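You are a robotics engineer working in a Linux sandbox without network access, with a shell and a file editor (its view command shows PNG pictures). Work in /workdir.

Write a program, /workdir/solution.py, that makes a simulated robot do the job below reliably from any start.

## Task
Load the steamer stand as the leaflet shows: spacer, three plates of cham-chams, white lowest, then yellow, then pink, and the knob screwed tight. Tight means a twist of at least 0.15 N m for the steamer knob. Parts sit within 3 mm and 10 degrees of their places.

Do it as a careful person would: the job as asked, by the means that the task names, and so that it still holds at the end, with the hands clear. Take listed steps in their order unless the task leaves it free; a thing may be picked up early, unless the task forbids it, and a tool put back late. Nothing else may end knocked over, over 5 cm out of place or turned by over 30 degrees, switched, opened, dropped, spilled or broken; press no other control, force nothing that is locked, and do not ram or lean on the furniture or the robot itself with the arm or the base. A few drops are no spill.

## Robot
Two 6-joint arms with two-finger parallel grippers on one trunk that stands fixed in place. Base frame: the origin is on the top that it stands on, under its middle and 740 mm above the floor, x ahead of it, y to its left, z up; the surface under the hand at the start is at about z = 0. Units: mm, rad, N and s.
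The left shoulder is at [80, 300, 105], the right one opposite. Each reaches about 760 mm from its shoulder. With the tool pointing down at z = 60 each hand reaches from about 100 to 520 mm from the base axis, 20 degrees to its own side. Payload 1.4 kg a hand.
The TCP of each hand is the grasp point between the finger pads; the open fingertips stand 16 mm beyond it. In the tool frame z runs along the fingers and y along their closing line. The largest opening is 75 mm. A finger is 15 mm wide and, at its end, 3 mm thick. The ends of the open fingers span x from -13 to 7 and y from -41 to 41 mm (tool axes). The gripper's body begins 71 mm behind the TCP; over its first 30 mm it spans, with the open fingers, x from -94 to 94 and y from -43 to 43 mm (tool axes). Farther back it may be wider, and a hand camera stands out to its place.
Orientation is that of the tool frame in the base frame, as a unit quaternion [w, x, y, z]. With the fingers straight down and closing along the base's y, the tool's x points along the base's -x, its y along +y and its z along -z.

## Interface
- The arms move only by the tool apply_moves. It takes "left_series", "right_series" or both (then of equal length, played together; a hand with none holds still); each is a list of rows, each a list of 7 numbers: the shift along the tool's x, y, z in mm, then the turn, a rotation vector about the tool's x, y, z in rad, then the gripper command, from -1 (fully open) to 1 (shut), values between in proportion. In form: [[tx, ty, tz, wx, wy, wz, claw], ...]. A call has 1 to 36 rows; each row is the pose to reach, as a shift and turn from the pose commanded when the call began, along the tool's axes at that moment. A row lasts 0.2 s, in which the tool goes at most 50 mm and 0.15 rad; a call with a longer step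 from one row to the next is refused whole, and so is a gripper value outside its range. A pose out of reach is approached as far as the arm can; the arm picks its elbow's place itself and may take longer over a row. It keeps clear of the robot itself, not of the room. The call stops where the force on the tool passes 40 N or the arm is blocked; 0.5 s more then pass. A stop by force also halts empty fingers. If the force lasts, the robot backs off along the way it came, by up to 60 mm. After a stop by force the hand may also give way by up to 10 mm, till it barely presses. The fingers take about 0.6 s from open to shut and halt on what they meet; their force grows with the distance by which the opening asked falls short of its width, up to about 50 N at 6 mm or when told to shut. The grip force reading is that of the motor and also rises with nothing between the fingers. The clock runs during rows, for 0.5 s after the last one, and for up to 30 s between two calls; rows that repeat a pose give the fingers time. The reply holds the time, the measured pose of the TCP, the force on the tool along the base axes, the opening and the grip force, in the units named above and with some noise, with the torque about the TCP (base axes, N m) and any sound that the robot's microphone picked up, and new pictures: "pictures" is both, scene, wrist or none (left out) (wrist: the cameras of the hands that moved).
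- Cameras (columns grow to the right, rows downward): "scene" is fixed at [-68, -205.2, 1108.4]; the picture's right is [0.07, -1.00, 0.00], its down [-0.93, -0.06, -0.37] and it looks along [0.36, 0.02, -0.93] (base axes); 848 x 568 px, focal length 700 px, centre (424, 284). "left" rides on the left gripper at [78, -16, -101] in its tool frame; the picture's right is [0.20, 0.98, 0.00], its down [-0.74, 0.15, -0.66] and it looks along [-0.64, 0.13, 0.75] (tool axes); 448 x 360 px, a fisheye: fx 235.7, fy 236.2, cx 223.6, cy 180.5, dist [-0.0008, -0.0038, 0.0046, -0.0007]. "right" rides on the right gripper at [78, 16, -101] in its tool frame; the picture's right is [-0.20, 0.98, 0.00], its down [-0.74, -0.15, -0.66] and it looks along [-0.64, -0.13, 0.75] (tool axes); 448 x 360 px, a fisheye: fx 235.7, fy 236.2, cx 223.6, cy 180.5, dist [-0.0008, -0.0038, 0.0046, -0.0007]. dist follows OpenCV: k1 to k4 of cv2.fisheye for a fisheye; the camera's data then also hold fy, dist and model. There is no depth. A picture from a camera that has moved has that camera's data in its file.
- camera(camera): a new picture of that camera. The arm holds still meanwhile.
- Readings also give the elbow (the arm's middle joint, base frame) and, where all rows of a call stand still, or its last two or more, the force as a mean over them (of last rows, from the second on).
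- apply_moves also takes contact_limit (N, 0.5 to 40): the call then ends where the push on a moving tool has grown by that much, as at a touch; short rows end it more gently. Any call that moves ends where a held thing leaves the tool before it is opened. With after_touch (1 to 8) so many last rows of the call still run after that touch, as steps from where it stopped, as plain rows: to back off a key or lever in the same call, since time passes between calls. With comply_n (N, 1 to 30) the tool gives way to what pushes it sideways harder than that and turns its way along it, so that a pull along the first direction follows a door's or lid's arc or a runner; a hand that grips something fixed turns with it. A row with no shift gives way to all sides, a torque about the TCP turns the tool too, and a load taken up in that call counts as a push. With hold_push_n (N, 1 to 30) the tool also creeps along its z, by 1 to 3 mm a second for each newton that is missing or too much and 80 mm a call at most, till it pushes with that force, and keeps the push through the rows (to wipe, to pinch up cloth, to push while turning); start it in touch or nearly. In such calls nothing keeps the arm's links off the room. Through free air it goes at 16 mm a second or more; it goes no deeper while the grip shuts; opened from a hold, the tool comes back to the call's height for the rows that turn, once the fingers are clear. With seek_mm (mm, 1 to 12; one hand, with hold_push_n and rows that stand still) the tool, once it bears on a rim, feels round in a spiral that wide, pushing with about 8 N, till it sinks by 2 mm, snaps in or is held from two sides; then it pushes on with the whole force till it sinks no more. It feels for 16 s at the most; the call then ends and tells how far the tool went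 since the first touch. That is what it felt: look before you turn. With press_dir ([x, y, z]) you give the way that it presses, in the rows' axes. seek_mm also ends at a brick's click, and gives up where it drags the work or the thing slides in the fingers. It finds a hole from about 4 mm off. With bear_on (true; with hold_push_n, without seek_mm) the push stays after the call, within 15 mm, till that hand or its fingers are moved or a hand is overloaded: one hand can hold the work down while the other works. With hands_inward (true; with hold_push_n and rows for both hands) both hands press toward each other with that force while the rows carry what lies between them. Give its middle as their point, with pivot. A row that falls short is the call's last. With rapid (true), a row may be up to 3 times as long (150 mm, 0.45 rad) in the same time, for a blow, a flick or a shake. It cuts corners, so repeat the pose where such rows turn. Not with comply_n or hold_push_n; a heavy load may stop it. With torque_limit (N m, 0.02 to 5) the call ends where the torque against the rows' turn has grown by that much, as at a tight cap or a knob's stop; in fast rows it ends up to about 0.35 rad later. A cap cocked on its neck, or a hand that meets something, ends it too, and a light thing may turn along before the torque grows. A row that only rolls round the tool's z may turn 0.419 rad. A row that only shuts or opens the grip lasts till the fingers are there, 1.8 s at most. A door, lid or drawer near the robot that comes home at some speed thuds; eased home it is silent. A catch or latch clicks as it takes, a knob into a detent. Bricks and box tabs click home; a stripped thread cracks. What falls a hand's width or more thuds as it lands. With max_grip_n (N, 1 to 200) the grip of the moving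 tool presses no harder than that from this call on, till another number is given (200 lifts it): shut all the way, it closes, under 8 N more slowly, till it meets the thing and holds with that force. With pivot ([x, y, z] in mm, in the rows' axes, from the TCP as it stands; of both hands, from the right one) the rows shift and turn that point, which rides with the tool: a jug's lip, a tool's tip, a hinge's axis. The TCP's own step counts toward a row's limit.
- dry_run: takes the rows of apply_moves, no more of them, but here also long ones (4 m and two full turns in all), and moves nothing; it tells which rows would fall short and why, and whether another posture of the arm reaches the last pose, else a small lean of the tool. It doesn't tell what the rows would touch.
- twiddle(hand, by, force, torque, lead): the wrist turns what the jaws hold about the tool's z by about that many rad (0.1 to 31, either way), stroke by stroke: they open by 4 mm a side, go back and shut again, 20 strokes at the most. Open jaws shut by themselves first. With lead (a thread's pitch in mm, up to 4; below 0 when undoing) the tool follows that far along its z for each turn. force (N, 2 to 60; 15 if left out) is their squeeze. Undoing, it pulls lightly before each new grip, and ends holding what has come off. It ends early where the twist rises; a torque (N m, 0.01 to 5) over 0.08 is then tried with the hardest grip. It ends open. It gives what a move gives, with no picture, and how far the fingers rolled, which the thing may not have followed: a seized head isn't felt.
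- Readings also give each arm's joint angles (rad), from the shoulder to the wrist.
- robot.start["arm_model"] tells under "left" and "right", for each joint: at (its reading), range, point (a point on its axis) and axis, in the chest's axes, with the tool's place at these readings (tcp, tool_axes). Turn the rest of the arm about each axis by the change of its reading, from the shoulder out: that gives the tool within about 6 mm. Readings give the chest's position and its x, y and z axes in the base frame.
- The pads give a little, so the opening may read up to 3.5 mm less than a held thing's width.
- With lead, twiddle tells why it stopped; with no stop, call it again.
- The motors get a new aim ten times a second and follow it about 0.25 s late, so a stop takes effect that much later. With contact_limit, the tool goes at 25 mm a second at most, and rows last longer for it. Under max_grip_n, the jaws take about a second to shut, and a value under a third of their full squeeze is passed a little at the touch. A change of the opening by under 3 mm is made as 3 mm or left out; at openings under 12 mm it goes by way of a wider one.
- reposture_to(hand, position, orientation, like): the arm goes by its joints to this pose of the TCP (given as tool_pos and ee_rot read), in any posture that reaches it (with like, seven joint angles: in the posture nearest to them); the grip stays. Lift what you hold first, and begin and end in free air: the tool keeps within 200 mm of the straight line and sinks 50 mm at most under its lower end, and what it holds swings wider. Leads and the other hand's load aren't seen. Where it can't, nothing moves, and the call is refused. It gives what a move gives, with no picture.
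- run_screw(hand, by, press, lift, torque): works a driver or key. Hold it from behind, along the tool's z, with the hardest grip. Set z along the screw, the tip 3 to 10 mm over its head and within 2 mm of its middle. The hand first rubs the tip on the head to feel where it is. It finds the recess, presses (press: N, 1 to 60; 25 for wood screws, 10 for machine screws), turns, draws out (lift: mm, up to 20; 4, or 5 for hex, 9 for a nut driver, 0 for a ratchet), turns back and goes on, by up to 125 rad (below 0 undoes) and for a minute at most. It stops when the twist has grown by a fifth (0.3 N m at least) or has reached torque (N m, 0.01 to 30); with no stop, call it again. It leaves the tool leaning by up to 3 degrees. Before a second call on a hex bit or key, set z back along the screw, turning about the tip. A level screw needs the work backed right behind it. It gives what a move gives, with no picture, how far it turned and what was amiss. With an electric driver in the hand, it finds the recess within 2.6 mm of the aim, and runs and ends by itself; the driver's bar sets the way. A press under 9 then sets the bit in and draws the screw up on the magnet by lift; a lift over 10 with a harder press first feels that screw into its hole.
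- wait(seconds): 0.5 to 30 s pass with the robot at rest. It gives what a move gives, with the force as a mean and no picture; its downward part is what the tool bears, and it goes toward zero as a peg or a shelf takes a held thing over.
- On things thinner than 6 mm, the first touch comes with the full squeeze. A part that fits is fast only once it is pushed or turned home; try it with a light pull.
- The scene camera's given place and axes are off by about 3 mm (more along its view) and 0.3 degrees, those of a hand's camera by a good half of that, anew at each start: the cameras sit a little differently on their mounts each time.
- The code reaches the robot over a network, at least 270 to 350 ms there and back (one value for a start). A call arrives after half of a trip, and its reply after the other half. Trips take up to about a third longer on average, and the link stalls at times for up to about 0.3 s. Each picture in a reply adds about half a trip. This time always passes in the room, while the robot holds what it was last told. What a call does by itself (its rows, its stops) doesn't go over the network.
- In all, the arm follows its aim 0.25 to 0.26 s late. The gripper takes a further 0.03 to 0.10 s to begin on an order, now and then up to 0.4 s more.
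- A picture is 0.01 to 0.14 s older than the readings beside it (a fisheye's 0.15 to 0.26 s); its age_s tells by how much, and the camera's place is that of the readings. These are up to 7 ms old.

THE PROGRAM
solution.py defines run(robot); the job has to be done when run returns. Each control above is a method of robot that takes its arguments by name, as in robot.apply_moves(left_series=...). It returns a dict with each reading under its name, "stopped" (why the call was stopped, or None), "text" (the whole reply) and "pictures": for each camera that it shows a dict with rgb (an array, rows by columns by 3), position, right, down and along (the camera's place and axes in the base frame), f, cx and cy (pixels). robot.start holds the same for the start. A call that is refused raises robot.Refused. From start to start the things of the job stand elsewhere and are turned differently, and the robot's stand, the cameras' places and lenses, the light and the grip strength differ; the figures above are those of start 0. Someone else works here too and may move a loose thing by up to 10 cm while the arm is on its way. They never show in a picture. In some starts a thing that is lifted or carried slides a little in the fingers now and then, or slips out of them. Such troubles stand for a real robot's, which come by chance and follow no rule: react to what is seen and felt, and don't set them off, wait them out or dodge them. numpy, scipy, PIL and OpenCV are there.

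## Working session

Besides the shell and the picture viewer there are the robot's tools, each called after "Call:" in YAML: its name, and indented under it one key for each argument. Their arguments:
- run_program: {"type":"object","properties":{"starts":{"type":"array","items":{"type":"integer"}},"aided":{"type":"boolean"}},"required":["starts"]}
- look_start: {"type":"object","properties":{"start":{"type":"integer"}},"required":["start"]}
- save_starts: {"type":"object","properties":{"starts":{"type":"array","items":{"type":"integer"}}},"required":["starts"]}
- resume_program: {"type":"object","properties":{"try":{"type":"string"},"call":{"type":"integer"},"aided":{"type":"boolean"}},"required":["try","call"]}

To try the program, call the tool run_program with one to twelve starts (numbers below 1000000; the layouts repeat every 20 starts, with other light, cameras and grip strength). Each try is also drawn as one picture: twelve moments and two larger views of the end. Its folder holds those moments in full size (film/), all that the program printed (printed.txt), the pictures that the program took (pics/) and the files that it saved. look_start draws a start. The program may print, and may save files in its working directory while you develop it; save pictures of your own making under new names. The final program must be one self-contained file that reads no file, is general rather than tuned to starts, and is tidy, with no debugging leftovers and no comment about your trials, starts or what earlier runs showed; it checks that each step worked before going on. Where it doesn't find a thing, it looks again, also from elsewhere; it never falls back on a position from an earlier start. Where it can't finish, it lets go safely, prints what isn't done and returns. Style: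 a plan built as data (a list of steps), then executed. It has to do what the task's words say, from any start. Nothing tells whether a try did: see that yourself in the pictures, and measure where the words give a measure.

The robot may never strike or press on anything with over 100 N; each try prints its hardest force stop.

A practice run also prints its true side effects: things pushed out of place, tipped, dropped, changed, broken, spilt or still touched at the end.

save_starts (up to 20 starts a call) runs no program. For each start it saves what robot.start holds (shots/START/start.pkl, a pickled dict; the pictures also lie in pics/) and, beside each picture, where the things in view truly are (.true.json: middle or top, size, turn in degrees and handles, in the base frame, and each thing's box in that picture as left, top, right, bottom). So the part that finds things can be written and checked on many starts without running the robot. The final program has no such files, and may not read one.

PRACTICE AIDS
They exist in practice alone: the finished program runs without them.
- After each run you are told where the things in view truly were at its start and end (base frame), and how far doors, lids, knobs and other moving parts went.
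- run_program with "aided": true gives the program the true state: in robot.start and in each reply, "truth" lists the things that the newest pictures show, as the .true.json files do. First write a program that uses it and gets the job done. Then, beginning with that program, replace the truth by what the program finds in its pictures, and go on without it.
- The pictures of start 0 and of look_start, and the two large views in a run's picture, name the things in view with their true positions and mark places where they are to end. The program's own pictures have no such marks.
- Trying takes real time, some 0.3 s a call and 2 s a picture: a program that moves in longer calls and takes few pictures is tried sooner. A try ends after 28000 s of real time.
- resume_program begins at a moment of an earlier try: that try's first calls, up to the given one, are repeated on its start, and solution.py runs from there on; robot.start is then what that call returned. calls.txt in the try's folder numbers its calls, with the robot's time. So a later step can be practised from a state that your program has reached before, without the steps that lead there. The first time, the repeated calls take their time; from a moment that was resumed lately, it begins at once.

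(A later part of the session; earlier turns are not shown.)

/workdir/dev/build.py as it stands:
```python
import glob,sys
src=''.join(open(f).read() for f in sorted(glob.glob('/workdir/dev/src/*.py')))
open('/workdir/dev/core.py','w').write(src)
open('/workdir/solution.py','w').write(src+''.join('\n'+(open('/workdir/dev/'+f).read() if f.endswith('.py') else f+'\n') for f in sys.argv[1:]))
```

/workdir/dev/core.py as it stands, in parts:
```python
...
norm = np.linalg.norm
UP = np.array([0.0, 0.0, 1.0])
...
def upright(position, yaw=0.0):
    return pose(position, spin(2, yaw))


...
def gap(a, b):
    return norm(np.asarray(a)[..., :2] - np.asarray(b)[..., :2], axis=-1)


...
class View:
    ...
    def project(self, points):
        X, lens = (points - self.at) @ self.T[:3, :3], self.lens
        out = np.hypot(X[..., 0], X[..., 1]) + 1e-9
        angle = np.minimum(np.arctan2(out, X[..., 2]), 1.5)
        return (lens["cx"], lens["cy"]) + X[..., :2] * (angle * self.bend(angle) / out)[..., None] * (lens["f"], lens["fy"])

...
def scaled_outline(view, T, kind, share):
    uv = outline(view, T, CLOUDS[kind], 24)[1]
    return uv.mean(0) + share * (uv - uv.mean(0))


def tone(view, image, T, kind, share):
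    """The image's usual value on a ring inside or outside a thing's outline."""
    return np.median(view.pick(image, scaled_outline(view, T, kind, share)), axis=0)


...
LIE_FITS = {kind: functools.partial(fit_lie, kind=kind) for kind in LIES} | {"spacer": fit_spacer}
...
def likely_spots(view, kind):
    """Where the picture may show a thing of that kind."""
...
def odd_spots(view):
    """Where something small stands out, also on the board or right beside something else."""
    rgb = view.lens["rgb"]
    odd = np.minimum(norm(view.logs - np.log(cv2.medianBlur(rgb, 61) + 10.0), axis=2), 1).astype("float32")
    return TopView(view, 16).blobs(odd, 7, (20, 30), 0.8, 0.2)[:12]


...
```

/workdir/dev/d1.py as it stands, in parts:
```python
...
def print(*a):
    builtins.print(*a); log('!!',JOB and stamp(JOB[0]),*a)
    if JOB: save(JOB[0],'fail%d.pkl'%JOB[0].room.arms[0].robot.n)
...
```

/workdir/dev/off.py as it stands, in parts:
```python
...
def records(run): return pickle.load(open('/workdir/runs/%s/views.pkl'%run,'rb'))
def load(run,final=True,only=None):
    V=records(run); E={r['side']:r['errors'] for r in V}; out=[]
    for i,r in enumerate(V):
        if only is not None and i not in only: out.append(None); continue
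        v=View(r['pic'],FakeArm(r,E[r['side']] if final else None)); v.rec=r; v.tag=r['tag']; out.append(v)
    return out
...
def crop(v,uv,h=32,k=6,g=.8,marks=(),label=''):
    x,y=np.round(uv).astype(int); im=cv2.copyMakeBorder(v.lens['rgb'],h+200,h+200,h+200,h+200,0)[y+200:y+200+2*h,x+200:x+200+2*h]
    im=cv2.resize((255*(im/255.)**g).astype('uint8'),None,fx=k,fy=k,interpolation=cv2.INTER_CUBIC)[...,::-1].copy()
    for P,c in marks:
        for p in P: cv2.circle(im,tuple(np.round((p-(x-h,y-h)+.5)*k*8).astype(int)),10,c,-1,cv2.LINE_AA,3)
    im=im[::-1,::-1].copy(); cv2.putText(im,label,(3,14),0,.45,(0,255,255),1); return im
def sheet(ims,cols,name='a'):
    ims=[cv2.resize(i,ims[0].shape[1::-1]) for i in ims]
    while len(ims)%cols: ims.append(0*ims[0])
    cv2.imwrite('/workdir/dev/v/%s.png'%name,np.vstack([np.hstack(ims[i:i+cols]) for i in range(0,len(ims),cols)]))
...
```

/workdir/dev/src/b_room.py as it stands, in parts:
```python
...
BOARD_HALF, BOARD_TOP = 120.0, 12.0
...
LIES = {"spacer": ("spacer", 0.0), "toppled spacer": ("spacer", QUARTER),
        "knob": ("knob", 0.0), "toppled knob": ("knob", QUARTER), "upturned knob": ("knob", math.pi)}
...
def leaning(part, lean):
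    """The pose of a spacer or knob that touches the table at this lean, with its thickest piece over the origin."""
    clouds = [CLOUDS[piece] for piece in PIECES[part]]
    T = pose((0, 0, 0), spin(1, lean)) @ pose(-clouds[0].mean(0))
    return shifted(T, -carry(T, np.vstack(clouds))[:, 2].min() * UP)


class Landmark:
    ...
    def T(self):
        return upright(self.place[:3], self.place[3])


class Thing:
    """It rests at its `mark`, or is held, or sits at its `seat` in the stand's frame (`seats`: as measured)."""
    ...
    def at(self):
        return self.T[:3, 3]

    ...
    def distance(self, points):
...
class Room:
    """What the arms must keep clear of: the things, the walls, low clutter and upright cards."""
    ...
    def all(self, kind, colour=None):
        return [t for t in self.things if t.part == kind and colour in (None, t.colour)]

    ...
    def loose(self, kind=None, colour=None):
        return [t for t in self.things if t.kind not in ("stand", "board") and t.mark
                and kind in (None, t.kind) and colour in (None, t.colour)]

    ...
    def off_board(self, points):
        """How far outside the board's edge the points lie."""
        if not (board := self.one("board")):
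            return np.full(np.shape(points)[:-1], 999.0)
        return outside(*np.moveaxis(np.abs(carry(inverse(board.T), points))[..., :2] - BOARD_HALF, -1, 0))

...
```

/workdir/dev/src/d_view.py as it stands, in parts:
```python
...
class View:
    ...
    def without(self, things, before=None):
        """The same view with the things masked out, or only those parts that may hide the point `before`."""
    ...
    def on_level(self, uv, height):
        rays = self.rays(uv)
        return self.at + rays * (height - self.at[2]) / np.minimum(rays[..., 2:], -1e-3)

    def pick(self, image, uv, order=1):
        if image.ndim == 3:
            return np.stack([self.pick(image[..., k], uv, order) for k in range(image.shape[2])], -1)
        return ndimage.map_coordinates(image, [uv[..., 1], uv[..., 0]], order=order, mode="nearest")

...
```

```bash
cd /workdir/dev; cat off.py; cat t125.py; grep -n "LIES\|PIECES" src/b_room.py src/h_choose.py; sed -n 1,110p src/b_room.py
```

```text
# offline helpers: rebuild views from a views.pkl
exec(open('/workdir/dev/core.py').read()); exec(open('/workdir/dev/dbg.py').read())
class FakeArm(Arm):
    def __init__(s,r,errors=None):
        s.side=r['side']; s.errors=(r['errors'] if errors is None else errors).copy(); s.told_eye=r['told_eye']; s.opening=r['opening']; s._state=r['state']; s.held=None; s.first_motors=r.get('first')
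    @property
    def state(s): return s._state
def records(run): return pickle.load(open('/workdir/runs/%s/views.pkl'%run,'rb'))
def load(run,final=True,only=None):
    V=records(run); E={r['side']:r['errors'] for r in V}; out=[]
    for i,r in enumerate(V):
        if only is not None and i not in only: out.append(None); continue
        v=View(r['pic'],FakeArm(r,E[r['side']] if final else None)); v.rec=r; v.tag=r['tag']; out.append(v)
    return out
def replay(run):
    V=records(run); room=Room(); A={}
    for r in V:
        if r['side'] not in A: A[r['side']]=FakeArm(r,USUAL)
    room.arms=list(A.values()); eyes=Eyes(room)
    def views():
        for r in V:
            a=A[r['side']]; a._state=r['state']; a.opening=r['opening']; v=View(r['pic'],a); v.rec=r; v.tag=r['tag']; yield v
    return room,eyes,views()
def all_truth(V):
    T={}
    for r in V:
        for t in r['truth'] or []: T[(t['name'],tuple(t['centre']))]=t
    return list(T.values())
def crop(v,uv,h=32,k=6,g=.8,marks=(),label=''):
    x,y=np.round(uv).astype(int); im=cv2.copyMakeBorder(v.lens['rgb'],h+200,h+200,h+200,h+200,0)[y+200:y+200+2*h,x+200:x+200+2*h]
    im=cv2.resize((255*(im/255.)**g).astype('uint8'),None,fx=k,fy=k,interpolation=cv2.INTER_CUBIC)[...,::-1].copy()
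    for P,c in marks:
        for p in P: cv2.circle(im,tuple(np.round((p-(x-h,y-h)+.5)*k*8).astype(int)),10,c,-1,cv2.LINE_AA,3)
    im=im[::-1,::-1].copy(); cv2.putText(im,label,(3,14),0,.45,(0,255,255),1); return im
def sheet(ims,cols,name='a'):
    ims=[cv2.resize(i,ims[0].shape[1::-1]) for i in ims]
    while len(ims)%cols: ims.append(0*ims[0])
    cv2.imwrite('/workdir/dev/v/%s.png'%name,np.vstack([np.hstack(ims[i:i+cols]) for i in range(0,len(ims),cols)]))
import sys
def compare(room,AT):
    out=[]
    for t in room.things:
        if t.kind=='board': out.append('board %s %.0f'%(t.at[:2].round(),np.degrees(yaw_of(t.T)))); continue
        m=[x for x in AT if (x['name'] in KIND or 'cham' in x['name']) and from_truth(x).kind==t.kind and from_truth(x).colour==t.colour and gap(x['centre'],t.at)<25]
        if not m: out.append('%s@%s?'%(t,t.at[:2].round())); continue
        x=from_truth(m[0]); d=t.at-x.at; tilt=m[0].get('tilt',0); dy=np.degrees(wrap(yaw_of(t.T)-yaw_of(x.T),math.pi if t.kind=='sweet' else QUARTER))*(t.kind not in('knob','stand'))
        if norm(d)>2.5 or abs(dy)>4 or t.kind=='sweet' and (tilt%180 or t.askew or t.roll or not t.roll_is_sure):
            out.append('%s d%s y%.0f'%(t,d.round(),dy)+(' tilt%d %s'%(tilt,'askew' if t.askew else (t.votes-t.votes.max()).round()) if t.kind=='sweet' else ''))
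    return out
def load_room(run):
    d=pickle.load(open('/workdir/runs/%s/room.pkl'%run,'rb')); room=Room(); room.heights,room.to_cards,room.left_wall=d['heights'],d['to_cards'],d['wall']
    for k,c,T,v in d['things']:
        t=Thing(k,T,c); t.votes=v; room.things.append(t)
    for t in room.things:
        if t.kind!='board': room.put(t,t.T)
    return room,d
def state(run,name):
    return Loader(open('/workdir/runs/%s/%s.pkl'%(run,name if isinstance(name,str) else 'state%d'%name),'rb')).load()
def hb(arm,T): return 'h%.0f t%.0f b%.0f'%(np.degrees(wrap(math.atan2(-T[0,1],T[1,1])-bearing(arm,T[:3,3]))),np.degrees(math.asin(-T[2,0])),np.degrees(math.asin(T[2,1])))
def upgrade(job):
    job.eyes.anywhere=getattr(job.eyes,'anywhere',True)
    for t in job.room.things: t.plate=getattr(t,'plate',None); t.hues=getattr(t,'hues',[])
    for a in job.room.arms: a.barred=[]
    return job
def upgrade(job):
    job.eyes.gone=getattr(job.eyes,'gone',[])
    for a in job.room.arms: a.barred=getattr(a,'barred',[])
    return job
Thing.stops=[]
exec(open('off.py').read())
import time
for s in (3,4,5,8,11):
    run='054_start%d'%s; R=records(run); K=[i for i,r in enumerate(R) if r['tag'].startswith('drop')]; V=load(run,only=K)
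    for i in [i for i in K if 'spacer' in R[i]['tag']][-5:]:
        t=[t for t in R[i]['truth'] if 'sleeve' in t['name']]
        if not t: continue
        c=np.array(t[0]['centre'])*(1,1,0); t0=time.time(); F=[fit_lie(V[i],upright(c+(3,-2,0)),loose(7,1,.02),k) for k in ('spacer','toppled spacer')]
        print(s,i,'tilt',t[0]['tilt'],'far %.0f'%norm(V[i].at-c),*['%.2f %s y%.0f |'%(f.share,(f.at-c).round(1),np.degrees(wrap(yaw_of(f.T),math.pi))) for f in F],t[0]['yaw'],'%.1fs'%(time.time()-t0))
src/b_room.py:28:LIES = {"spacer": ("spacer", 0.0), "toppled spacer": ("spacer", QUARTER),
src/b_room.py:30:PIECES = {"spacer": ["spacer"], "knob": ["knob", "neck"]}
src/b_room.py:56:    clouds = [CLOUDS[piece] for piece in PIECES[part]]
src/b_room.py:89:        return LIES[self.kind][0] if self.kind in LIES else self.kind
src/h_choose.py:51:    (part, lean), signs = LIES[thing.kind], [-1] if thing.kind == "toppled knob" else [-1, 1]


# ---------------------------------------------------------------- the things and the room

PLATE_RIM, PLATE_TOP, POCKET_FLOOR, POCKET_OUT, HUB_HEIGHT = 80.0, 10.2, 3.2, 46.0, 40.0
BASE_RIM, SPACER_SEAT, ROD_TOP, STUD_TOP = 60.0, 11.0, 152.0, 168.0
SLEEVE_RADIUS, SPACER_HEIGHT, BORE_HALF = 9.0, 24.0, 4.2
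KNOB_RADIUS, KNOB_HEIGHT = 16.0, 32.0
SWEET_HALVES = np.array([23.0, 12.0, 10.0])
BOARD_HALF, BOARD_TOP = 120.0, 12.0

# The ways a cham-cham can lie, as rolls about its length, and the height of its middle in each.
ROLLS, ROLL_HEIGHTS = rad([0, 47, -47, 90]), np.array([10.0, 11.7, 11.7, 12.0])

# Each kind as cylinders (radius, bottom, top) about its own z; a cham-cham is a capsule about its x.
CYLINDERS = {
    "stand": [(BASE_RIM, 0, 9), (5.7, 0, STUD_TOP)],
    "plate": [(PLATE_RIM, 0, PLATE_TOP), (SLEEVE_RADIUS, 0, HUB_HEIGHT)],
    "spacer": [(SLEEVE_RADIUS, 0, SPACER_HEIGHT)],
    "knob": [(KNOB_RADIUS, 0, KNOB_HEIGHT)],
    "stack": [(PLATE_RIM, 33, 140), (KNOB_RADIUS, 0, 190)],
    "toppled spacer": [(14, 0, 19)],
    "toppled knob": [(24, 0, KNOB_HEIGHT)],
    "upturned knob": [(KNOB_RADIUS, 0, KNOB_HEIGHT)],
}

# The ways a spacer or knob can lie, each a kind of its own: which part it is, and how far its axis leans toward x.
LIES = {"spacer": ("spacer", 0.0), "toppled spacer": ("spacer", QUARTER),
        "knob": ("knob", 0.0), "toppled knob": ("knob", QUARTER), "upturned knob": ("knob", math.pi)}
PIECES = {"spacer": ["spacer"], "knob": ["knob", "neck"]}


def turned(*rings):
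    """Points on a round part, from rings of (radius, height)."""
    return np.vstack([circle(radius, height, 36)[0] for radius, height in rings])


def sweet_cloud():
    """Points on a cham-cham, a blunt ellipsoid."""
    along, around = grid(np.linspace(-QUARTER, QUARTER, 29), np.arange(28) * math.pi / 14).T
    way = np.c_[np.sin(along), np.cos(along) * np.cos(around), np.cos(along) * np.sin(around)]
    return way / norm(np.c_[way[:, 0], norm(way[:, 1:], 2.3, axis=1)], 2.5, axis=1)[:, None] * SWEET_HALVES


CLOUDS = {
    "sweet": sweet_cloud(),
    "spacer": turned((SLEEVE_RADIUS, 0), (SLEEVE_RADIUS, SPACER_HEIGHT)),
    "knob": turned((13, 16), (15.6, 18.5), (15.6, 29), (13, KNOB_HEIGHT)),
    "neck": turned((9.8, 0), (9.8, 16)),
}
POCKETS = upright(POCKET_OUT * flat(QUARTER * np.arange(4)) + (POCKET_FLOOR + SWEET_HALVES[2]) * UP, QUARTER * np.arange(4))


def leaning(part, lean):
    """The pose of a spacer or knob that touches the table at this lean, with its thickest piece over the origin."""
    clouds = [CLOUDS[piece] for piece in PIECES[part]]
    T = pose((0, 0, 0), spin(1, lean)) @ pose(-clouds[0].mean(0))
    return shifted(T, -carry(T, np.vstack(clouds))[:, 2].min() * UP)


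class Landmark:
    """A place where something rests for a while; sightings of it also calibrate the arms."""

    def __init__(self, T, height=0.0, doubt=0.2):
        self.place, self.height, self.doubt = np.array([*T[:2, 3], height, yaw_of(T)]), height, doubt

    @property
    def T(self):
        return upright(self.place[:3], self.place[3])


class Thing:
    """It rests at its `mark`, or is held, or sits at its `seat` in the stand's frame (`seats`: as measured)."""

    def __init__(self, kind, T, colour=None):
        self.kind, self.colour, self.T = kind, colour, T
        self.mark, self.seat, self.seats, self.stops, self.hues, self.plain_sights = None, None, [], [], [], 0
        self.bed, self.plate, self.askew, self.votes = 0.0, None, False, np.zeros(len(ROLLS))

    def __str__(self):
        return f"{self.colour} cham-cham" if self.colour else self.kind

    @property
    def at(self):
        return self.T[:3, 3]

    @property
    def part(self):
        return LIES[self.kind][0] if self.kind in LIES else self.kind

    @property
    def fallen(self):
        return self.kind != self.part

    @property
    def size(self):
        return 24.0 if self.kind == "sweet" else CYLINDERS[self.kind][0][0]

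    @property
    def stacked(self):
        return self.seat is not None

    @property
    def roll(self):
        return 0.0 if self.askew else ROLLS[self.votes.argmax()]

    @property
    def roll_is_sure(self):
        return np.diff(np.sort(self.votes))[-1] >= 12
```

```bash
cd /workdir/dev; cat > t128.py <<'E'
exec(open('off.py').read())
ims=[]
for run,c,K in (('055_start3',(279,143,12),[36,37,38,39]),('055_start3',(257,150,12),[42,43,44,45]),('055_start9',(143,119,12),[66,67,68,69]),('055_start5',(305,170,10),[28,29,30,31]),('055_start5',(421,-72,10),[61,62,63,64])):
    V=load(run,only=K)
    for i in K:
        uv=V[i].project(np.array(c,float)); uv=np.clip(uv,-100,500); ims.append(crop(V[i],uv,h=40,k=3,label='%s %d %d'%(run[-2:],i,norm(V[i].at-c))))
sheet(ims,4)
E
python3 t128.py
```

```text
(no output)
```

View /workdir/dev/v/a.png

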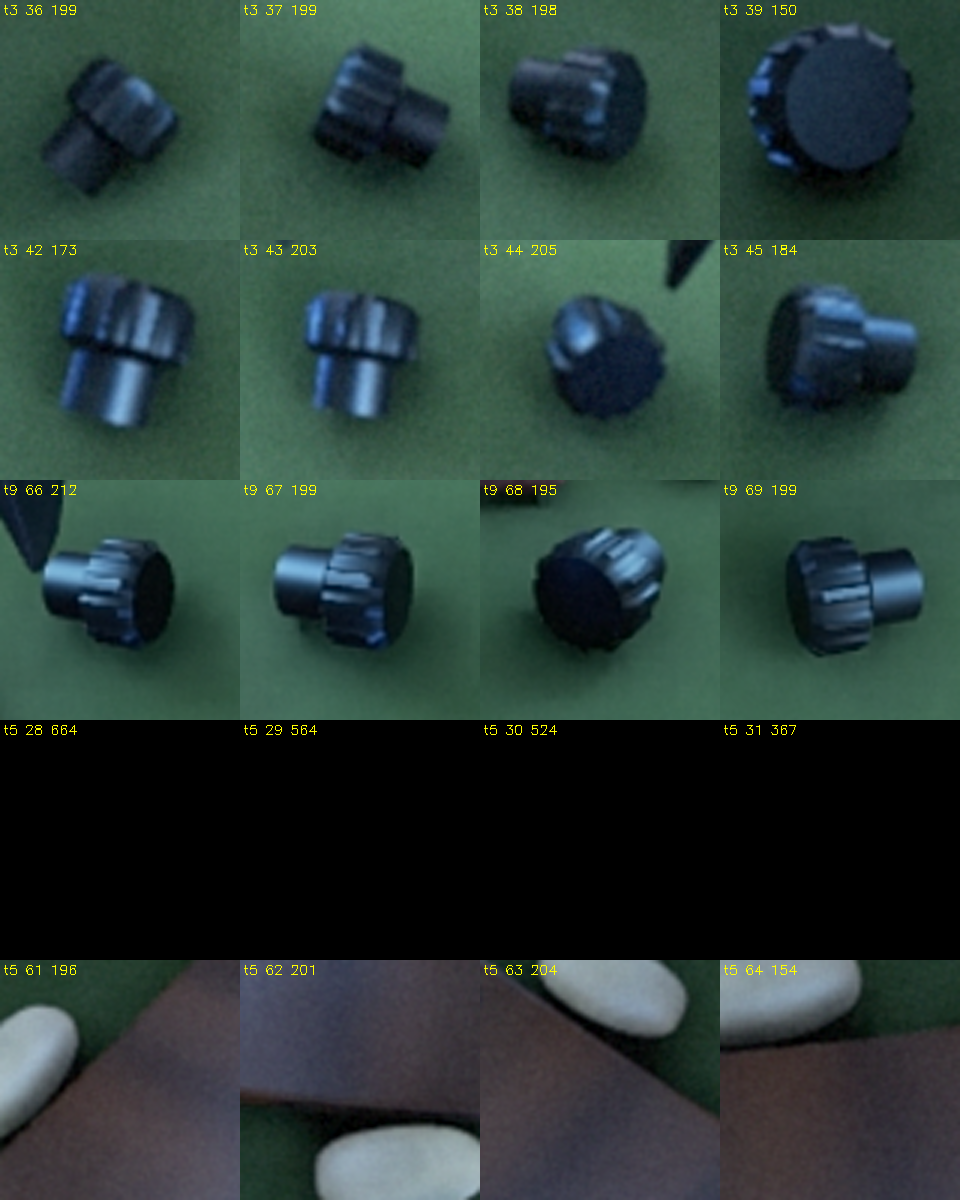

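```bash
cd /workdir/dev; sed -i 's/"toppled knob": ("knob", QUARTER)/"toppled knob": ("knob", rad(72))/' src/b_room.py; python3 build.py >/dev/null; sed -n 1,100p src/d_view.py; cat > t129.py <<'E'
exec(open('off.py').read())
import time
out=[]
for run,K in (('055_start5',range(28,64,2)),('055_start4',[30,31,32,33,48,49,50,51,54,55,56,57]),('055_start11',range(34,46)),('055_start3',[30,31,32,33]),('055_start9',[80,81,82,83])):
    R=records(run); V=load(run,only=K)
    for i in K:
        v=V[i]; t=[t for t in R[i]['truth'] if 'sleeve' in t['name']]; c=np.array(t[0]['centre']) if t else np.array([9e3,0,0])
        things=[Thing(k,T,col) for k,col,T,_ in R[i]['things'] if k not in('spacer','toppled spacer')]; room=Room(); room.things=things
        view=v.without(things); fits=[]
        for spot in [*likely_spots(view,'spacer'),*odd_spots(view)]:
            if norm(view.at-spot)<400 and spot[0]<650 and all(gap(spot,f.at)>15 for f in fits) and all(t.distance(spot*(1,1,0)+8*UP)>4 for t in things if t.kind!='board'):
                bed=BOARD_TOP*(room.off_board(spot)<0); guess=upright([*view.on_level(view.project(spot),bed+12)[:2],bed])
                tries=[(LIE_FITS[k](view,guess,loose(7,1,.02)),k) for k in('spacer','toppled spacer')]; tries=[x for x in tries if x[0] and x[0].share>.45]
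                if tries:
                    f,k=max(tries,key=lambda x:x[0].share); fits.append(f); H=f.T@leaning(*LIES[k])
                    inner=view.pick(view.logs[...,1],np.vstack([scaled_outline(view,H,'spacer',s) for s in(.3,.6)]))
                    print(run,i,'TRUE ' if gap(f.at,c)<12 else 'false',k[:4],f.at.round(),'share %.2f warm %.2f table %.2f around %.2f lum %.2f..%.2f / %.2f'%(f.share,tone(view,view.warm,H,'spacer',.5),tone(view,view.table,H,'spacer',.5),tone(view,view.table,H,'spacer',1.7),*np.quantile(inner,[.1,.9]),tone(view,view.logs[...,1],H,'spacer',1.8)))
E
time python3 t129.py | sort -k3,3 | cut -c5-
```

```text
# ---------------------------------------------------------------- pictures

FINGER = np.array([(8, -1, 17), (-8, -1, 17), (8, 4, 17), (9, 7, -5), (9, 30, -50), (9, 0, -55),
                   (-90, 1, -48), (-90, 30, -48)], float)


def blur(image, sigma):
    return cv2.GaussianBlur(image, (0, 0), sigma)


@functools.lru_cache(maxsize=2)
def layers_of(view):
    """The images in which features are sought. They are large, so only those of the latest pictures are kept."""
    rgb = view.lens["rgb"].astype("float32")
    soft, smooth, bright = blur(rgb, 0.6), np.log(blur(rgb, 1.0) + 6), np.log(rgb.mean(2) + 8)
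    logs = np.log(soft + 10)
    green = smooth[..., 1] - np.maximum(smooth[..., 0], (smooth[..., 0] + smooth[..., 2]) / 2)
    greens = green[(view.free > 0) & (green > 0.22)]
    return {"soft": soft, "logs": logs, "green": green, "tints": np.dstack([logs[..., 1], 2 * green]),
            "table": np.clip((green - 0.42 * (np.median(greens) if greens.size else 0.4)) / 0.1 + 0.5, 0, 1),
            "warm": np.where(soft[..., 0] < 248, logs @ np.float32([3, -1, -2]), -1.2),
            "specks": blur(bright, 1.8) - blur(bright, 0.8), "rough": np.hypot(*np.gradient(blur(bright, 0.8)))}


def layer(name):
    return property(lambda view: layers_of(view.whole)[name])


class View:
    """A picture from a hand's camera, and where it was taken from."""

    soft, logs, green, tints = map(layer, ("soft", "logs", "green", "tints"))
    table, warm, specks, rough = map(layer, ("table", "warm", "specks", "rough"))

    def __init__(self, picture, arm):
        self.lens, self.arm, self.state, self.whole, self.seen = picture, arm, arm.state, self, {}
        self.update()
        self.free = self.past_the_robot(arm.opening)

    def update(self):
        """Take up the newest calibration."""
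        self.tool = chain(self.arm.foot, self.arm.joints(*self.state)[0])[0]
        self.T = self.tool @ self.arm.eye
        self.at = self.T[:3, 3]

    def place(self, thing):
        """Where this picture showed the thing; None if it didn't."""
        return self.T @ self.seen[thing] if thing in self.seen else None

    def past_the_robot(self, opening):
        """A mask of the pixels in which no part of the robot stands."""
        rows, columns = np.indices(self.lens["rgb"].shape[:2])
        free = (np.hypot(columns - self.lens["cx"], rows - self.lens["cy"]) < 245).astype("uint8")
        parts = [(FINGER + (0, opening / 2, 0)) * (1, sign, 1) for sign in (1, -1)]
        parts.append(grid((-90, 9), (-opening / 2 - 32, opening / 2 + 32), (-46, -140)))
        share = np.linspace(0, 1, 8)[:, None, None, None]
        for part in parts:
            self.hide(free, carry(self.tool, (part[:, None] * share + part * (1 - share)).reshape(-1, 3)))
        for foot in (*FOOT.values(), np.zeros(3)):
            self.hide(free, turned((42, 0), (42, 70), (42, 140)) + foot * (1, 1, 0))
        return cv2.erode(free, np.ones((5, 5), "uint8"), borderValue=0)

    def hide(self, mask, points):
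        ahead = unit(points - self.at) @ self.T[:3, 2] > 0.1
        if ahead.sum() > 2:
            cv2.fillConvexPoly(mask, cv2.convexHull(np.round(self.project(points[ahead])).astype("int32")), 0)

    def without(self, things, before=None):
        """The same view with the things masked out, or only those parts that may hide the point `before`."""
        view = copy.copy(self)
        view.free = self.free.copy()
        for part in (part for thing in things for part in thing.parts()):
            middle = part.mean(0)
            if before is None or part[:, 2].min() > before[2] or (
                    part[:, 2].max() > before[2] and gap(middle, self.at) < gap(before, self.at)):
                self.hide(view.free, part + 1.5 * unit(part - middle))
        return view

    def unmasked(self):
        view = copy.copy(self)
        view.free = np.ones_like(self.free)
        return view

    def bend(self, angle):
        k, square = self.lens["dist"], angle**2
        return 1 + square * (k[0] + square * (k[1] + square * (k[2] + square * k[3])))

    def project(self, points):
        X, lens = (points - self.at) @ self.T[:3, :3], self.lens
        out = np.hypot(X[..., 0], X[..., 1]) + 1e-9
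        angle = np.minimum(np.arctan2(out, X[..., 2]), 1.5)
        return (lens["cx"], lens["cy"]) + X[..., :2] * (angle * self.bend(angle) / out)[..., None] * (lens["f"], lens["fy"])

    def rays(self, uv):
        lens = self.lens
        offset = (uv - (lens["cx"], lens["cy"])) / (lens["f"], lens["fy"])
        angle = norm(offset, axis=-1, keepdims=True)
        angle = angle / self.bend(angle)
start11 37 TRUE  spac [210. -29.   0.] share 0.84 warm -1.60 table 0.08 around 1.00 lum 3.31..4.99 / 4.31
start11 38 TRUE  spac [211. -29.   1.] share 0.83 warm -1.64 table 0.92 around 1.00 lum 3.03..5.27 / 4.55
start11 39 TRUE  spac [209. -28.  -0.] share 0.87 warm -1.66 table 0.75 around 1.00 lum 4.17..4.95 / 4.33
start11 43 TRUE  spac [213. -29.   0.] share 0.89 warm -1.59 table 0.28 around 1.00 lum 3.30..5.42 / 4.62
start11 44 TRUE  spac [212. -28.  -0.] share 0.85 warm -1.43 table 0.78 around 1.00 lum 4.30..5.27 / 4.61
start11 45 TRUE  spac [212. -29.  -0.] share 0.95 warm -2.19 table 0.54 around 1.00 lum 4.29..5.56 / 4.67
start3 30 TRUE  spac [349. -55.   0.] share 0.82 warm -1.28 table 0.29 around 1.00 lum 4.22..5.53 / 4.55
start3 30 TRUE  spac [350. -56.  -0.] share 0.82 warm -1.27 table 0.24 around 1.00 lum 4.22..5.52 / 4.54
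start3 31 TRUE  spac [350. -56.  -0.] share 0.87 warm -1.75 table 0.19 around 1.00 lum 4.34..5.52 / 4.52
start3 32 TRUE  spac [350. -56.   0.] share 0.75 warm -1.49 table 0.10 around 1.00 lum 3.29..5.20 / 4.44
start3 33 TRUE  spac [351. -56.   0.] share 0.81 warm -1.41 table 0.01 around 1.00 lum 3.20..5.25 / 4.44
start4 30 TRUE  spac [ 235. -124.   -0.] share 0.84 warm -1.65 table 0.78 around 1.00 lum 4.26..5.02 / 4.66
start4 31 TRUE  spac [ 235. -124.   -0.] share 0.76 warm -1.48 table 0.73 around 1.00 lum 4.47..5.29 / 4.69
start4 32 TRUE  spac [ 235. -125.    0.] share 0.85 warm -2.29 table 0.64 around 1.00 lum 4.26..5.54 / 4.69
start4 32 TRUE  spac [ 236. -126.   -0.] share 0.88 warm -2.30 table 0.54 around 1.00 lum 4.27..5.54 / 4.70
start4 33 TRUE  spac [ 236. -125.   -0.] share 0.75 warm -1.63 table 0.34 around 1.00 lum 4.36..5.17 / 4.76
start4 33 TRUE  spac [ 237. -125.   -0.] share 0.73 warm -1.62 table 0.34 around 1.00 lum 4.36..5.17 / 4.76
start4 48 TRUE  topp [222. -87.   0.] share 0.58 warm -1.34 table 0.01 around 1.00 lum 4.69..5.40 / 4.74
start4 49 TRUE  topp [221. -85.  -0.] share 0.53 warm -1.44 table 0.00 around 1.00 lum 4.49..5.32 / 4.58
start4 50 TRUE  topp [223. -89.   1.] share 0.58 warm -1.26 table 0.00 around 1.00 lum 4.49..5.58 / 4.74
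start4 50 TRUE  topp [224. -91.  -0.] share 0.49 warm -1.20 table 0.00 around 1.00 lum 4.64..5.58 / 4.73
start4 51 TRUE  topp [222. -89.   0.] share 0.58 warm -1.28 table 0.00 around 1.00 lum 4.79..5.26 / 4.59
start4 54 TRUE  spac [207. -79.   0.] share 0.66 warm -1.34 table 0.00 around 1.00 lum 2.69..5.00 / 4.17
start4 55 TRUE  spac [208. -79.   0.] share 0.73 warm -1.49 table 0.00 around 1.00 lum 2.94..5.18 / 4.49
start4 56 TRUE  spac [205. -78.  -0.] share 0.83 warm -1.65 table 1.00 around 1.00 lum 4.34..5.13 / 4.63
start4 57 TRUE  spac [207. -78.   0.] share 0.86 warm -1.58 table 1.00 around 1.00 lum 4.06..4.78 / 4.52
start9 80 TRUE  spac [219. 228.   0.] share 0.91 warm -1.56 table 0.00 around 1.00 lum 3.20..4.97 / 4.39
start9 81 TRUE  spac [219. 227.   0.] share 0.89 warm -1.56 table 0.00 around 1.00 lum 2.74..4.95 / 4.33
start9 82 TRUE  spac [218. 227.   0.] share 0.93 warm -1.59 table 0.70 around 1.00 lum 3.89..5.20 / 4.25
start9 83 TRUE  spac [219. 228.   1.] share 0.89 warm -1.72 table 0.02 around 1.00 lum 2.71..5.00 / 4.21
start11 34 false topp [ 557. -180.    1.] share 0.48 warm -1.08 table 0.00 around 0.03 lum 3.55..4.99 / 4.41
start11 34 false topp [ 559. -266.    0.] share 0.46 warm -1.03 table 0.00 around 0.23 lum 3.57..5.01 / 4.16
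start11 34 false topp [ 571. -234.    0.] share 0.46 warm -0.88 table 0.00 around 0.00 lum 4.77..5.02 / 4.39
start11 35 false topp [ 628. -137.   -0.] share 0.65 warm -0.55 table 0.00 around 0.00 lum 4.11..4.69 / 4.64
start11 35 false topp [ 639. -120.    1.] share 0.49 warm -0.81 table 0.00 around 0.00 lum 4.28..4.62 / 4.52
start11 35 false topp [274. -63.  12.] share 0.52 warm 0.03 table 0.00 around 1.00 lum 3.92..4.27 / 4.20
start11 36 false topp [ 276. -114.   12.] share 0.46 warm 0.22 table 0.00 around 0.00 lum 4.26..4.43 / 4.42
start11 36 false topp [425. -70.  -0.] share 0.53 warm -0.29 table 0.00 around 0.00 lum 3.85..3.98 / 4.08
start11 36 false topp [469. -71.   0.] share 0.46 warm -0.23 table 0.00 around 0.00 lum 3.81..3.91 / 3.92
start11 36 false topp [472. -84.  12.] share 0.45 warm -0.26 table 0.00 around 0.99 lum 3.87..3.98 / 3.89
start11 36 false topp [571.   9.   0.] share 0.51 warm -0.98 table 0.00 around 0.00 lum 4.92..5.07 / 4.81
start11 36 false topp [574.  80.  -0.] share 0.49 warm -0.93 table 0.00 around 0.00 lum 4.73..5.06 / 4.75
start11 37 false topp [ 456. -169.   12.] share 0.46 warm -1.16 table 0.00 around 0.00 lum 4.71..4.87 / 4.68
start11 37 false topp [ 457. -101.   12.] share 0.45 warm -0.98 table 0.00 around 0.00 lum 4.36..4.48 / 4.36
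start11 37 false topp [ 90. 211.   1.] share 0.50 warm -1.61 table 0.00 around 1.00 lum 3.79..3.95 / 4.14
start11 37 false topp [252. -81.  12.] share 0.56 warm 0.05 table 0.00 around 1.00 lum 4.21..4.33 / 4.20
start11 39 false topp [264. -79.  12.] share 0.49 warm 0.29 table 0.00 around 1.00 lum 4.08..4.25 / 4.25
start11 40 false topp [ -95. -164.    1.] share 0.50 warm -0.40 table 0.00 around 0.00 lum 3.66..4.41 / 5.01
start11 40 false topp [ -95. -185.    1.] share 0.64 warm -0.21 table 0.00 around 0.00 lum 3.59..4.47 / 4.89
start11 40 false topp [ 254. -262.   12.] share 0.51 warm -1.23 table 0.00 around 1.00 lum 5.03..5.11 / 4.88
start11 40 false topp [ 255. -262.   12.] share 0.52 warm -1.23 table 0.00 around 1.00 lum 5.04..5.11 / 4.88
start11 45 false topp [253. -76.   0.] share 0.47 warm -0.85 table 0.00 around 1.00 lum 3.58..5.38 / 4.53
start3 30 false topp [261. -87.   0.] share 0.53 warm -0.53 table 0.00 around 1.00 lum 3.96..5.07 / 4.80
start3 30 false topp [261. -88.   0.] share 0.49 warm -0.53 table 0.00 around 1.00 lum 3.92..5.07 / 4.77
start3 33 false topp [262. -97.  12.] share 0.47 warm 0.72 table 0.00 around 1.00 lum 4.63..4.70 / 4.73
start3 33 false topp [267. -92.  12.] share 0.47 warm 0.64 table 0.00 around 1.00 lum 4.51..4.70 / 4.69
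start3 33 false topp [658. -75.   1.] share 0.58 warm -0.50 table 0.00 around 0.00 lum 4.37..4.76 / 4.58
start4 50 false topp [  57. -207.    0.] share 0.46 warm -1.45 table 0.00 around 0.00 lum 4.29..4.43 / 4.52
start4 51 false topp [ 457. -277.    0.] share 0.51 warm -0.86 table 0.00 around 1.00 lum 3.96..5.04 / 4.70
start4 54 false topp [-102. -126.    0.] share 0.51 warm -0.22 table 0.00 around 0.00 lum 3.15..3.47 / 3.34
start4 54 false topp [-103.  -65.    1.] share 0.65 warm -0.19 table 0.00 around 0.00 lum 3.22..3.49 / 3.58
start4 55 false topp [  48. -209.   -0.] share 0.51 warm -1.57 table 0.00 around 1.00 lum 4.16..4.33 / 4.52
start4 55 false topp [ 569. -112.    0.] share 0.53 warm -0.99 table 0.00 around 1.00 lum 3.80..5.17 / 4.48
start4 56 false topp [  77. -211.    0.] share 0.45 warm -1.49 table 0.00 around 1.00 lum 4.26..4.40 / 4.69
start5 28 false topp [ 253. -289.    0.] share 0.46 warm 0.03 table 0.00 around 1.00 lum 3.50..4.71 / 4.61
start5 28 false topp [ 283. -713.   -0.] share 0.51 warm 0.86 table 0.00 around 1.00 lum 3.13..4.12 / 3.96
start5 28 false topp [ 333. -775.    1.] share 0.56 warm -0.66 table 0.00 around 1.00 lum 4.03..5.21 / 4.37
start5 28 false topp [ 343. -754.   -0.] share 0.55 warm -0.59 table 0.00 around 1.00 lum 3.83..5.24 / 4.39
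start5 34 false topp [ 254. -287.   12.] share 0.48 warm 0.13 table 0.00 around 1.00 lum 4.54..4.75 / 4.56
start5 34 false topp [ 425. -382.    0.] share 0.46 warm -1.20 table 0.00 around 0.00 lum 5.57..5.58 / 4.54
start5 34 false topp [ 456. -285.   12.] share 0.49 warm -0.89 table 0.00 around 0.07 lum 4.65..4.74 / 4.19
start5 34 false topp [ 551. -282.    0.] share 0.48 warm -0.68 table 0.00 around 1.00 lum 4.69..4.97 / 3.96
start5 36 false topp [ 255. -282.    1.] share 0.49 warm -0.67 table 0.00 around 0.07 lum 3.44..5.31 / 4.61
start5 36 false topp [ 255. -283.   -0.] share 0.46 warm -0.66 table 0.00 around 0.98 lum 3.36..5.31 / 4.61
start5 36 false topp [ 362. -392.    1.] share 0.47 warm -1.20 table 0.00 around 1.00 lum 4.36..5.58 / 4.64
start5 38 false topp [ 465. -294.   12.] share 0.46 warm -0.00 table 0.00 around 0.50 lum 3.84..4.02 / 3.84
start5 38 false topp [ 475. -287.   12.] share 0.46 warm 0.17 table 0.00 around 0.00 lum 3.59..4.01 / 3.91
start5 38 false topp [ 552. -281.    0.] share 0.49 warm -0.67 table 0.00 around 1.00 lum 4.54..4.96 / 3.88
start5 40 false topp [ 396. -508.    1.] share 0.47 warm -0.64 table 0.00 around 1.00 lum 4.86..5.35 / 4.31
start5 40 false topp [ 565. -520.    0.] share 0.46 warm -0.69 table 0.00 around 0.92 lum 3.87..4.93 / 3.84
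start5 40 false topp [ 580. -511.    0.] share 0.48 warm -0.86 table 0.00 around 0.00 lum 3.74..4.04 / 3.81
start5 42 false topp [ 459. -288.   12.] share 0.46 warm -0.93 table 0.00 around 0.50 lum 4.47..4.58 / 3.96
start5 42 false topp [ 560. -288.    0.] share 0.46 warm -0.66 table 0.00 around 0.96 lum 4.54..4.97 / 3.80
start5 44 false topp [ 257. -260.   -1.] share 0.46 warm 0.79 table 0.00 around 0.00 lum 4.23..4.36 / 4.46
start5 44 false topp [ 436. -563.    1.] share 0.58 warm -1.18 table 0.02 around 1.00 lum 3.73..5.16 / 3.98
start5 44 false topp [ 472. -545.   -0.] share 0.46 warm -1.20 table 0.00 around 0.78 lum 4.48..5.45 / 4.04
start5 44 false topp [ 497. -453.   -0.] share 0.46 warm -0.24 table 0.00 around 0.54 lum 5.58..5.58 / 3.90
start5 44 false topp [ 498. -454.    0.] share 0.48 warm -0.25 table 0.00 around 0.57 lum 5.58..5.58 / 3.91
start5 46 false topp [ 551. -219.    0.] share 0.50 warm -0.65 table 0.00 around 0.00 lum 4.63..5.03 / 4.56
start5 46 false topp [428. -79.  12.] share 0.47 warm 0.35 table 0.00 around 0.00 lum 3.65..3.80 / 3.88
start5 46 false topp [430. -72.  -0.] share 0.51 warm 0.34 table 0.00 around 0.00 lum 3.64..3.78 / 3.85
start5 46 false topp [461. -80.  12.] share 0.51 warm 0.45 table 0.00 around 0.00 lum 3.64..3.89 / 3.87
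start5 46 false topp [550. -63.   0.] share 0.46 warm -0.70 table 0.00 around 0.00 lum 4.63..4.96 / 4.59
start5 46 false topp [550. 109.   1.] share 0.51 warm -0.82 table 0.00 around 0.99 lum 4.78..4.94 / 3.64
start5 46 false topp [605. -51.   0.] share 0.47 warm 0.05 table 0.00 around 0.00 lum 4.32..4.69 / 4.75
start5 48 false topp [ 551. -205.    0.] share 0.50 warm -0.66 table 0.00 around 0.00 lum 4.52..4.92 / 4.30
start5 48 false topp [459. -73.  12.] share 0.46 warm -0.54 table 0.00 around 0.00 lum 4.00..4.19 / 3.91
start5 48 false topp [551. -35.   0.] share 0.46 warm -0.70 table 0.00 around 0.00 lum 4.87..5.02 / 4.56
start5 48 false topp [551. 113.  -0.] share 0.56 warm -0.84 table 0.00 around 1.00 lum 4.74..4.90 / 3.58
start5 48 false topp [621. 115.   0.] share 0.51 warm -1.11 table 0.00 around 0.00 lum 3.30..4.04 / 5.01
start5 48 false topp [622. -73.   0.] share 0.51 warm -0.56 table 0.00 around 0.00 lum 4.37..4.70 / 4.68
start5 50 false topp [ 552. -282.   -0.] share 0.50 warm -0.68 table 0.00 around 1.00 lum 3.67..4.96 / 3.75
start5 50 false topp [ 577. -290.    0.] share 0.56 warm -0.63 table 0.00 around 0.00 lum 3.67..4.04 / 3.53
start5 50 false topp [ 591. -291.    0.] share 0.53 warm -0.72 table 0.00 around 0.00 lum 3.65..4.01 / 3.41
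start5 50 false topp [ 629. -288.    1.] share 0.48 warm -0.84 table 0.00 around 0.00 lum 3.58..3.92 / 3.19
start5 52 false topp [ 468. -293.   12.] share 0.48 warm -0.13 table 0.00 around 0.00 lum 4.06..4.23 / 4.01
start5 54 false topp [ 447. -389.    0.] share 0.45 warm -1.36 table 0.26 around 1.00 lum 3.45..4.87 / 4.05
start5 54 false topp [ 471. -406.    0.] share 0.45 warm -1.43 table 0.04 around 1.00 lum 3.44..5.08 / 3.93
start5 56 false topp [ 352. -553.   -0.] share 0.47 warm -1.27 table 0.04 around 1.00 lum 3.98..4.88 / 4.28
start5 56 false topp [ 572. -518.   -0.] share 0.48 warm -0.83 table 0.00 around 0.00 lum 3.96..5.12 / 4.04
start5 58 false topp [ 263. -282.   12.] share 0.46 warm 0.45 table 0.00 around 1.00 lum 4.25..4.35 / 4.37
start5 58 false topp [ 466. -154.   12.] share 0.46 warm -0.35 table 0.00 around 0.00 lum 3.90..4.01 / 3.84
start5 58 false topp [ 552. -218.    0.] share 0.48 warm -0.68 table 0.00 around 0.00 lum 4.71..4.99 / 4.50
start5 60 false topp [ 433. -499.    1.] share 0.49 warm -0.83 table 0.00 around 0.64 lum 4.56..5.51 / 4.24
start5 60 false topp [ 434. -500.    0.] share 0.50 warm -0.83 table 0.00 around 0.64 lum 4.57..5.51 / 4.24
start5 60 false topp [ 451. -286.   12.] share 0.49 warm -0.80 table 0.00 around 0.50 lum 4.63..4.75 / 4.02
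start5 62 false topp [ 270. -126.   12.] share 0.45 warm 0.69 table 0.00 around 0.00 lum 3.91..4.22 / 4.38
start5 62 false topp [269. -73.  12.] share 0.56 warm 0.56 table 0.00 around 1.00 lum 3.99..4.17 / 4.17
start5 62 false topp [593. -83.  -0.] share 0.50 warm 0.05 table 0.00 around 0.00 lum 3.96..4.62 / 4.54
start5 62 false topp [647. -55.   0.] share 0.48 warm 0.50 table 0.00 around 0.00 lum 4.04..4.56 / 4.63
start9 80 false topp [115. 425.  -0.] share 0.57 warm -1.58 table 0.00 around 0.18 lum 3.38..3.46 / 3.70
start9 80 false topp [116. 400.   1.] share 0.45 warm -1.59 table 0.00 around 1.00 lum 3.39..3.48 / 4.06
start9 83 false spac [536. 172.   1.] share 0.47 warm -0.89 table 0.00 around 0.00 lum 3.69..4.77 / 4.65
real	1m17.608s
user	1m17.087s
sys	0m0.592s
```

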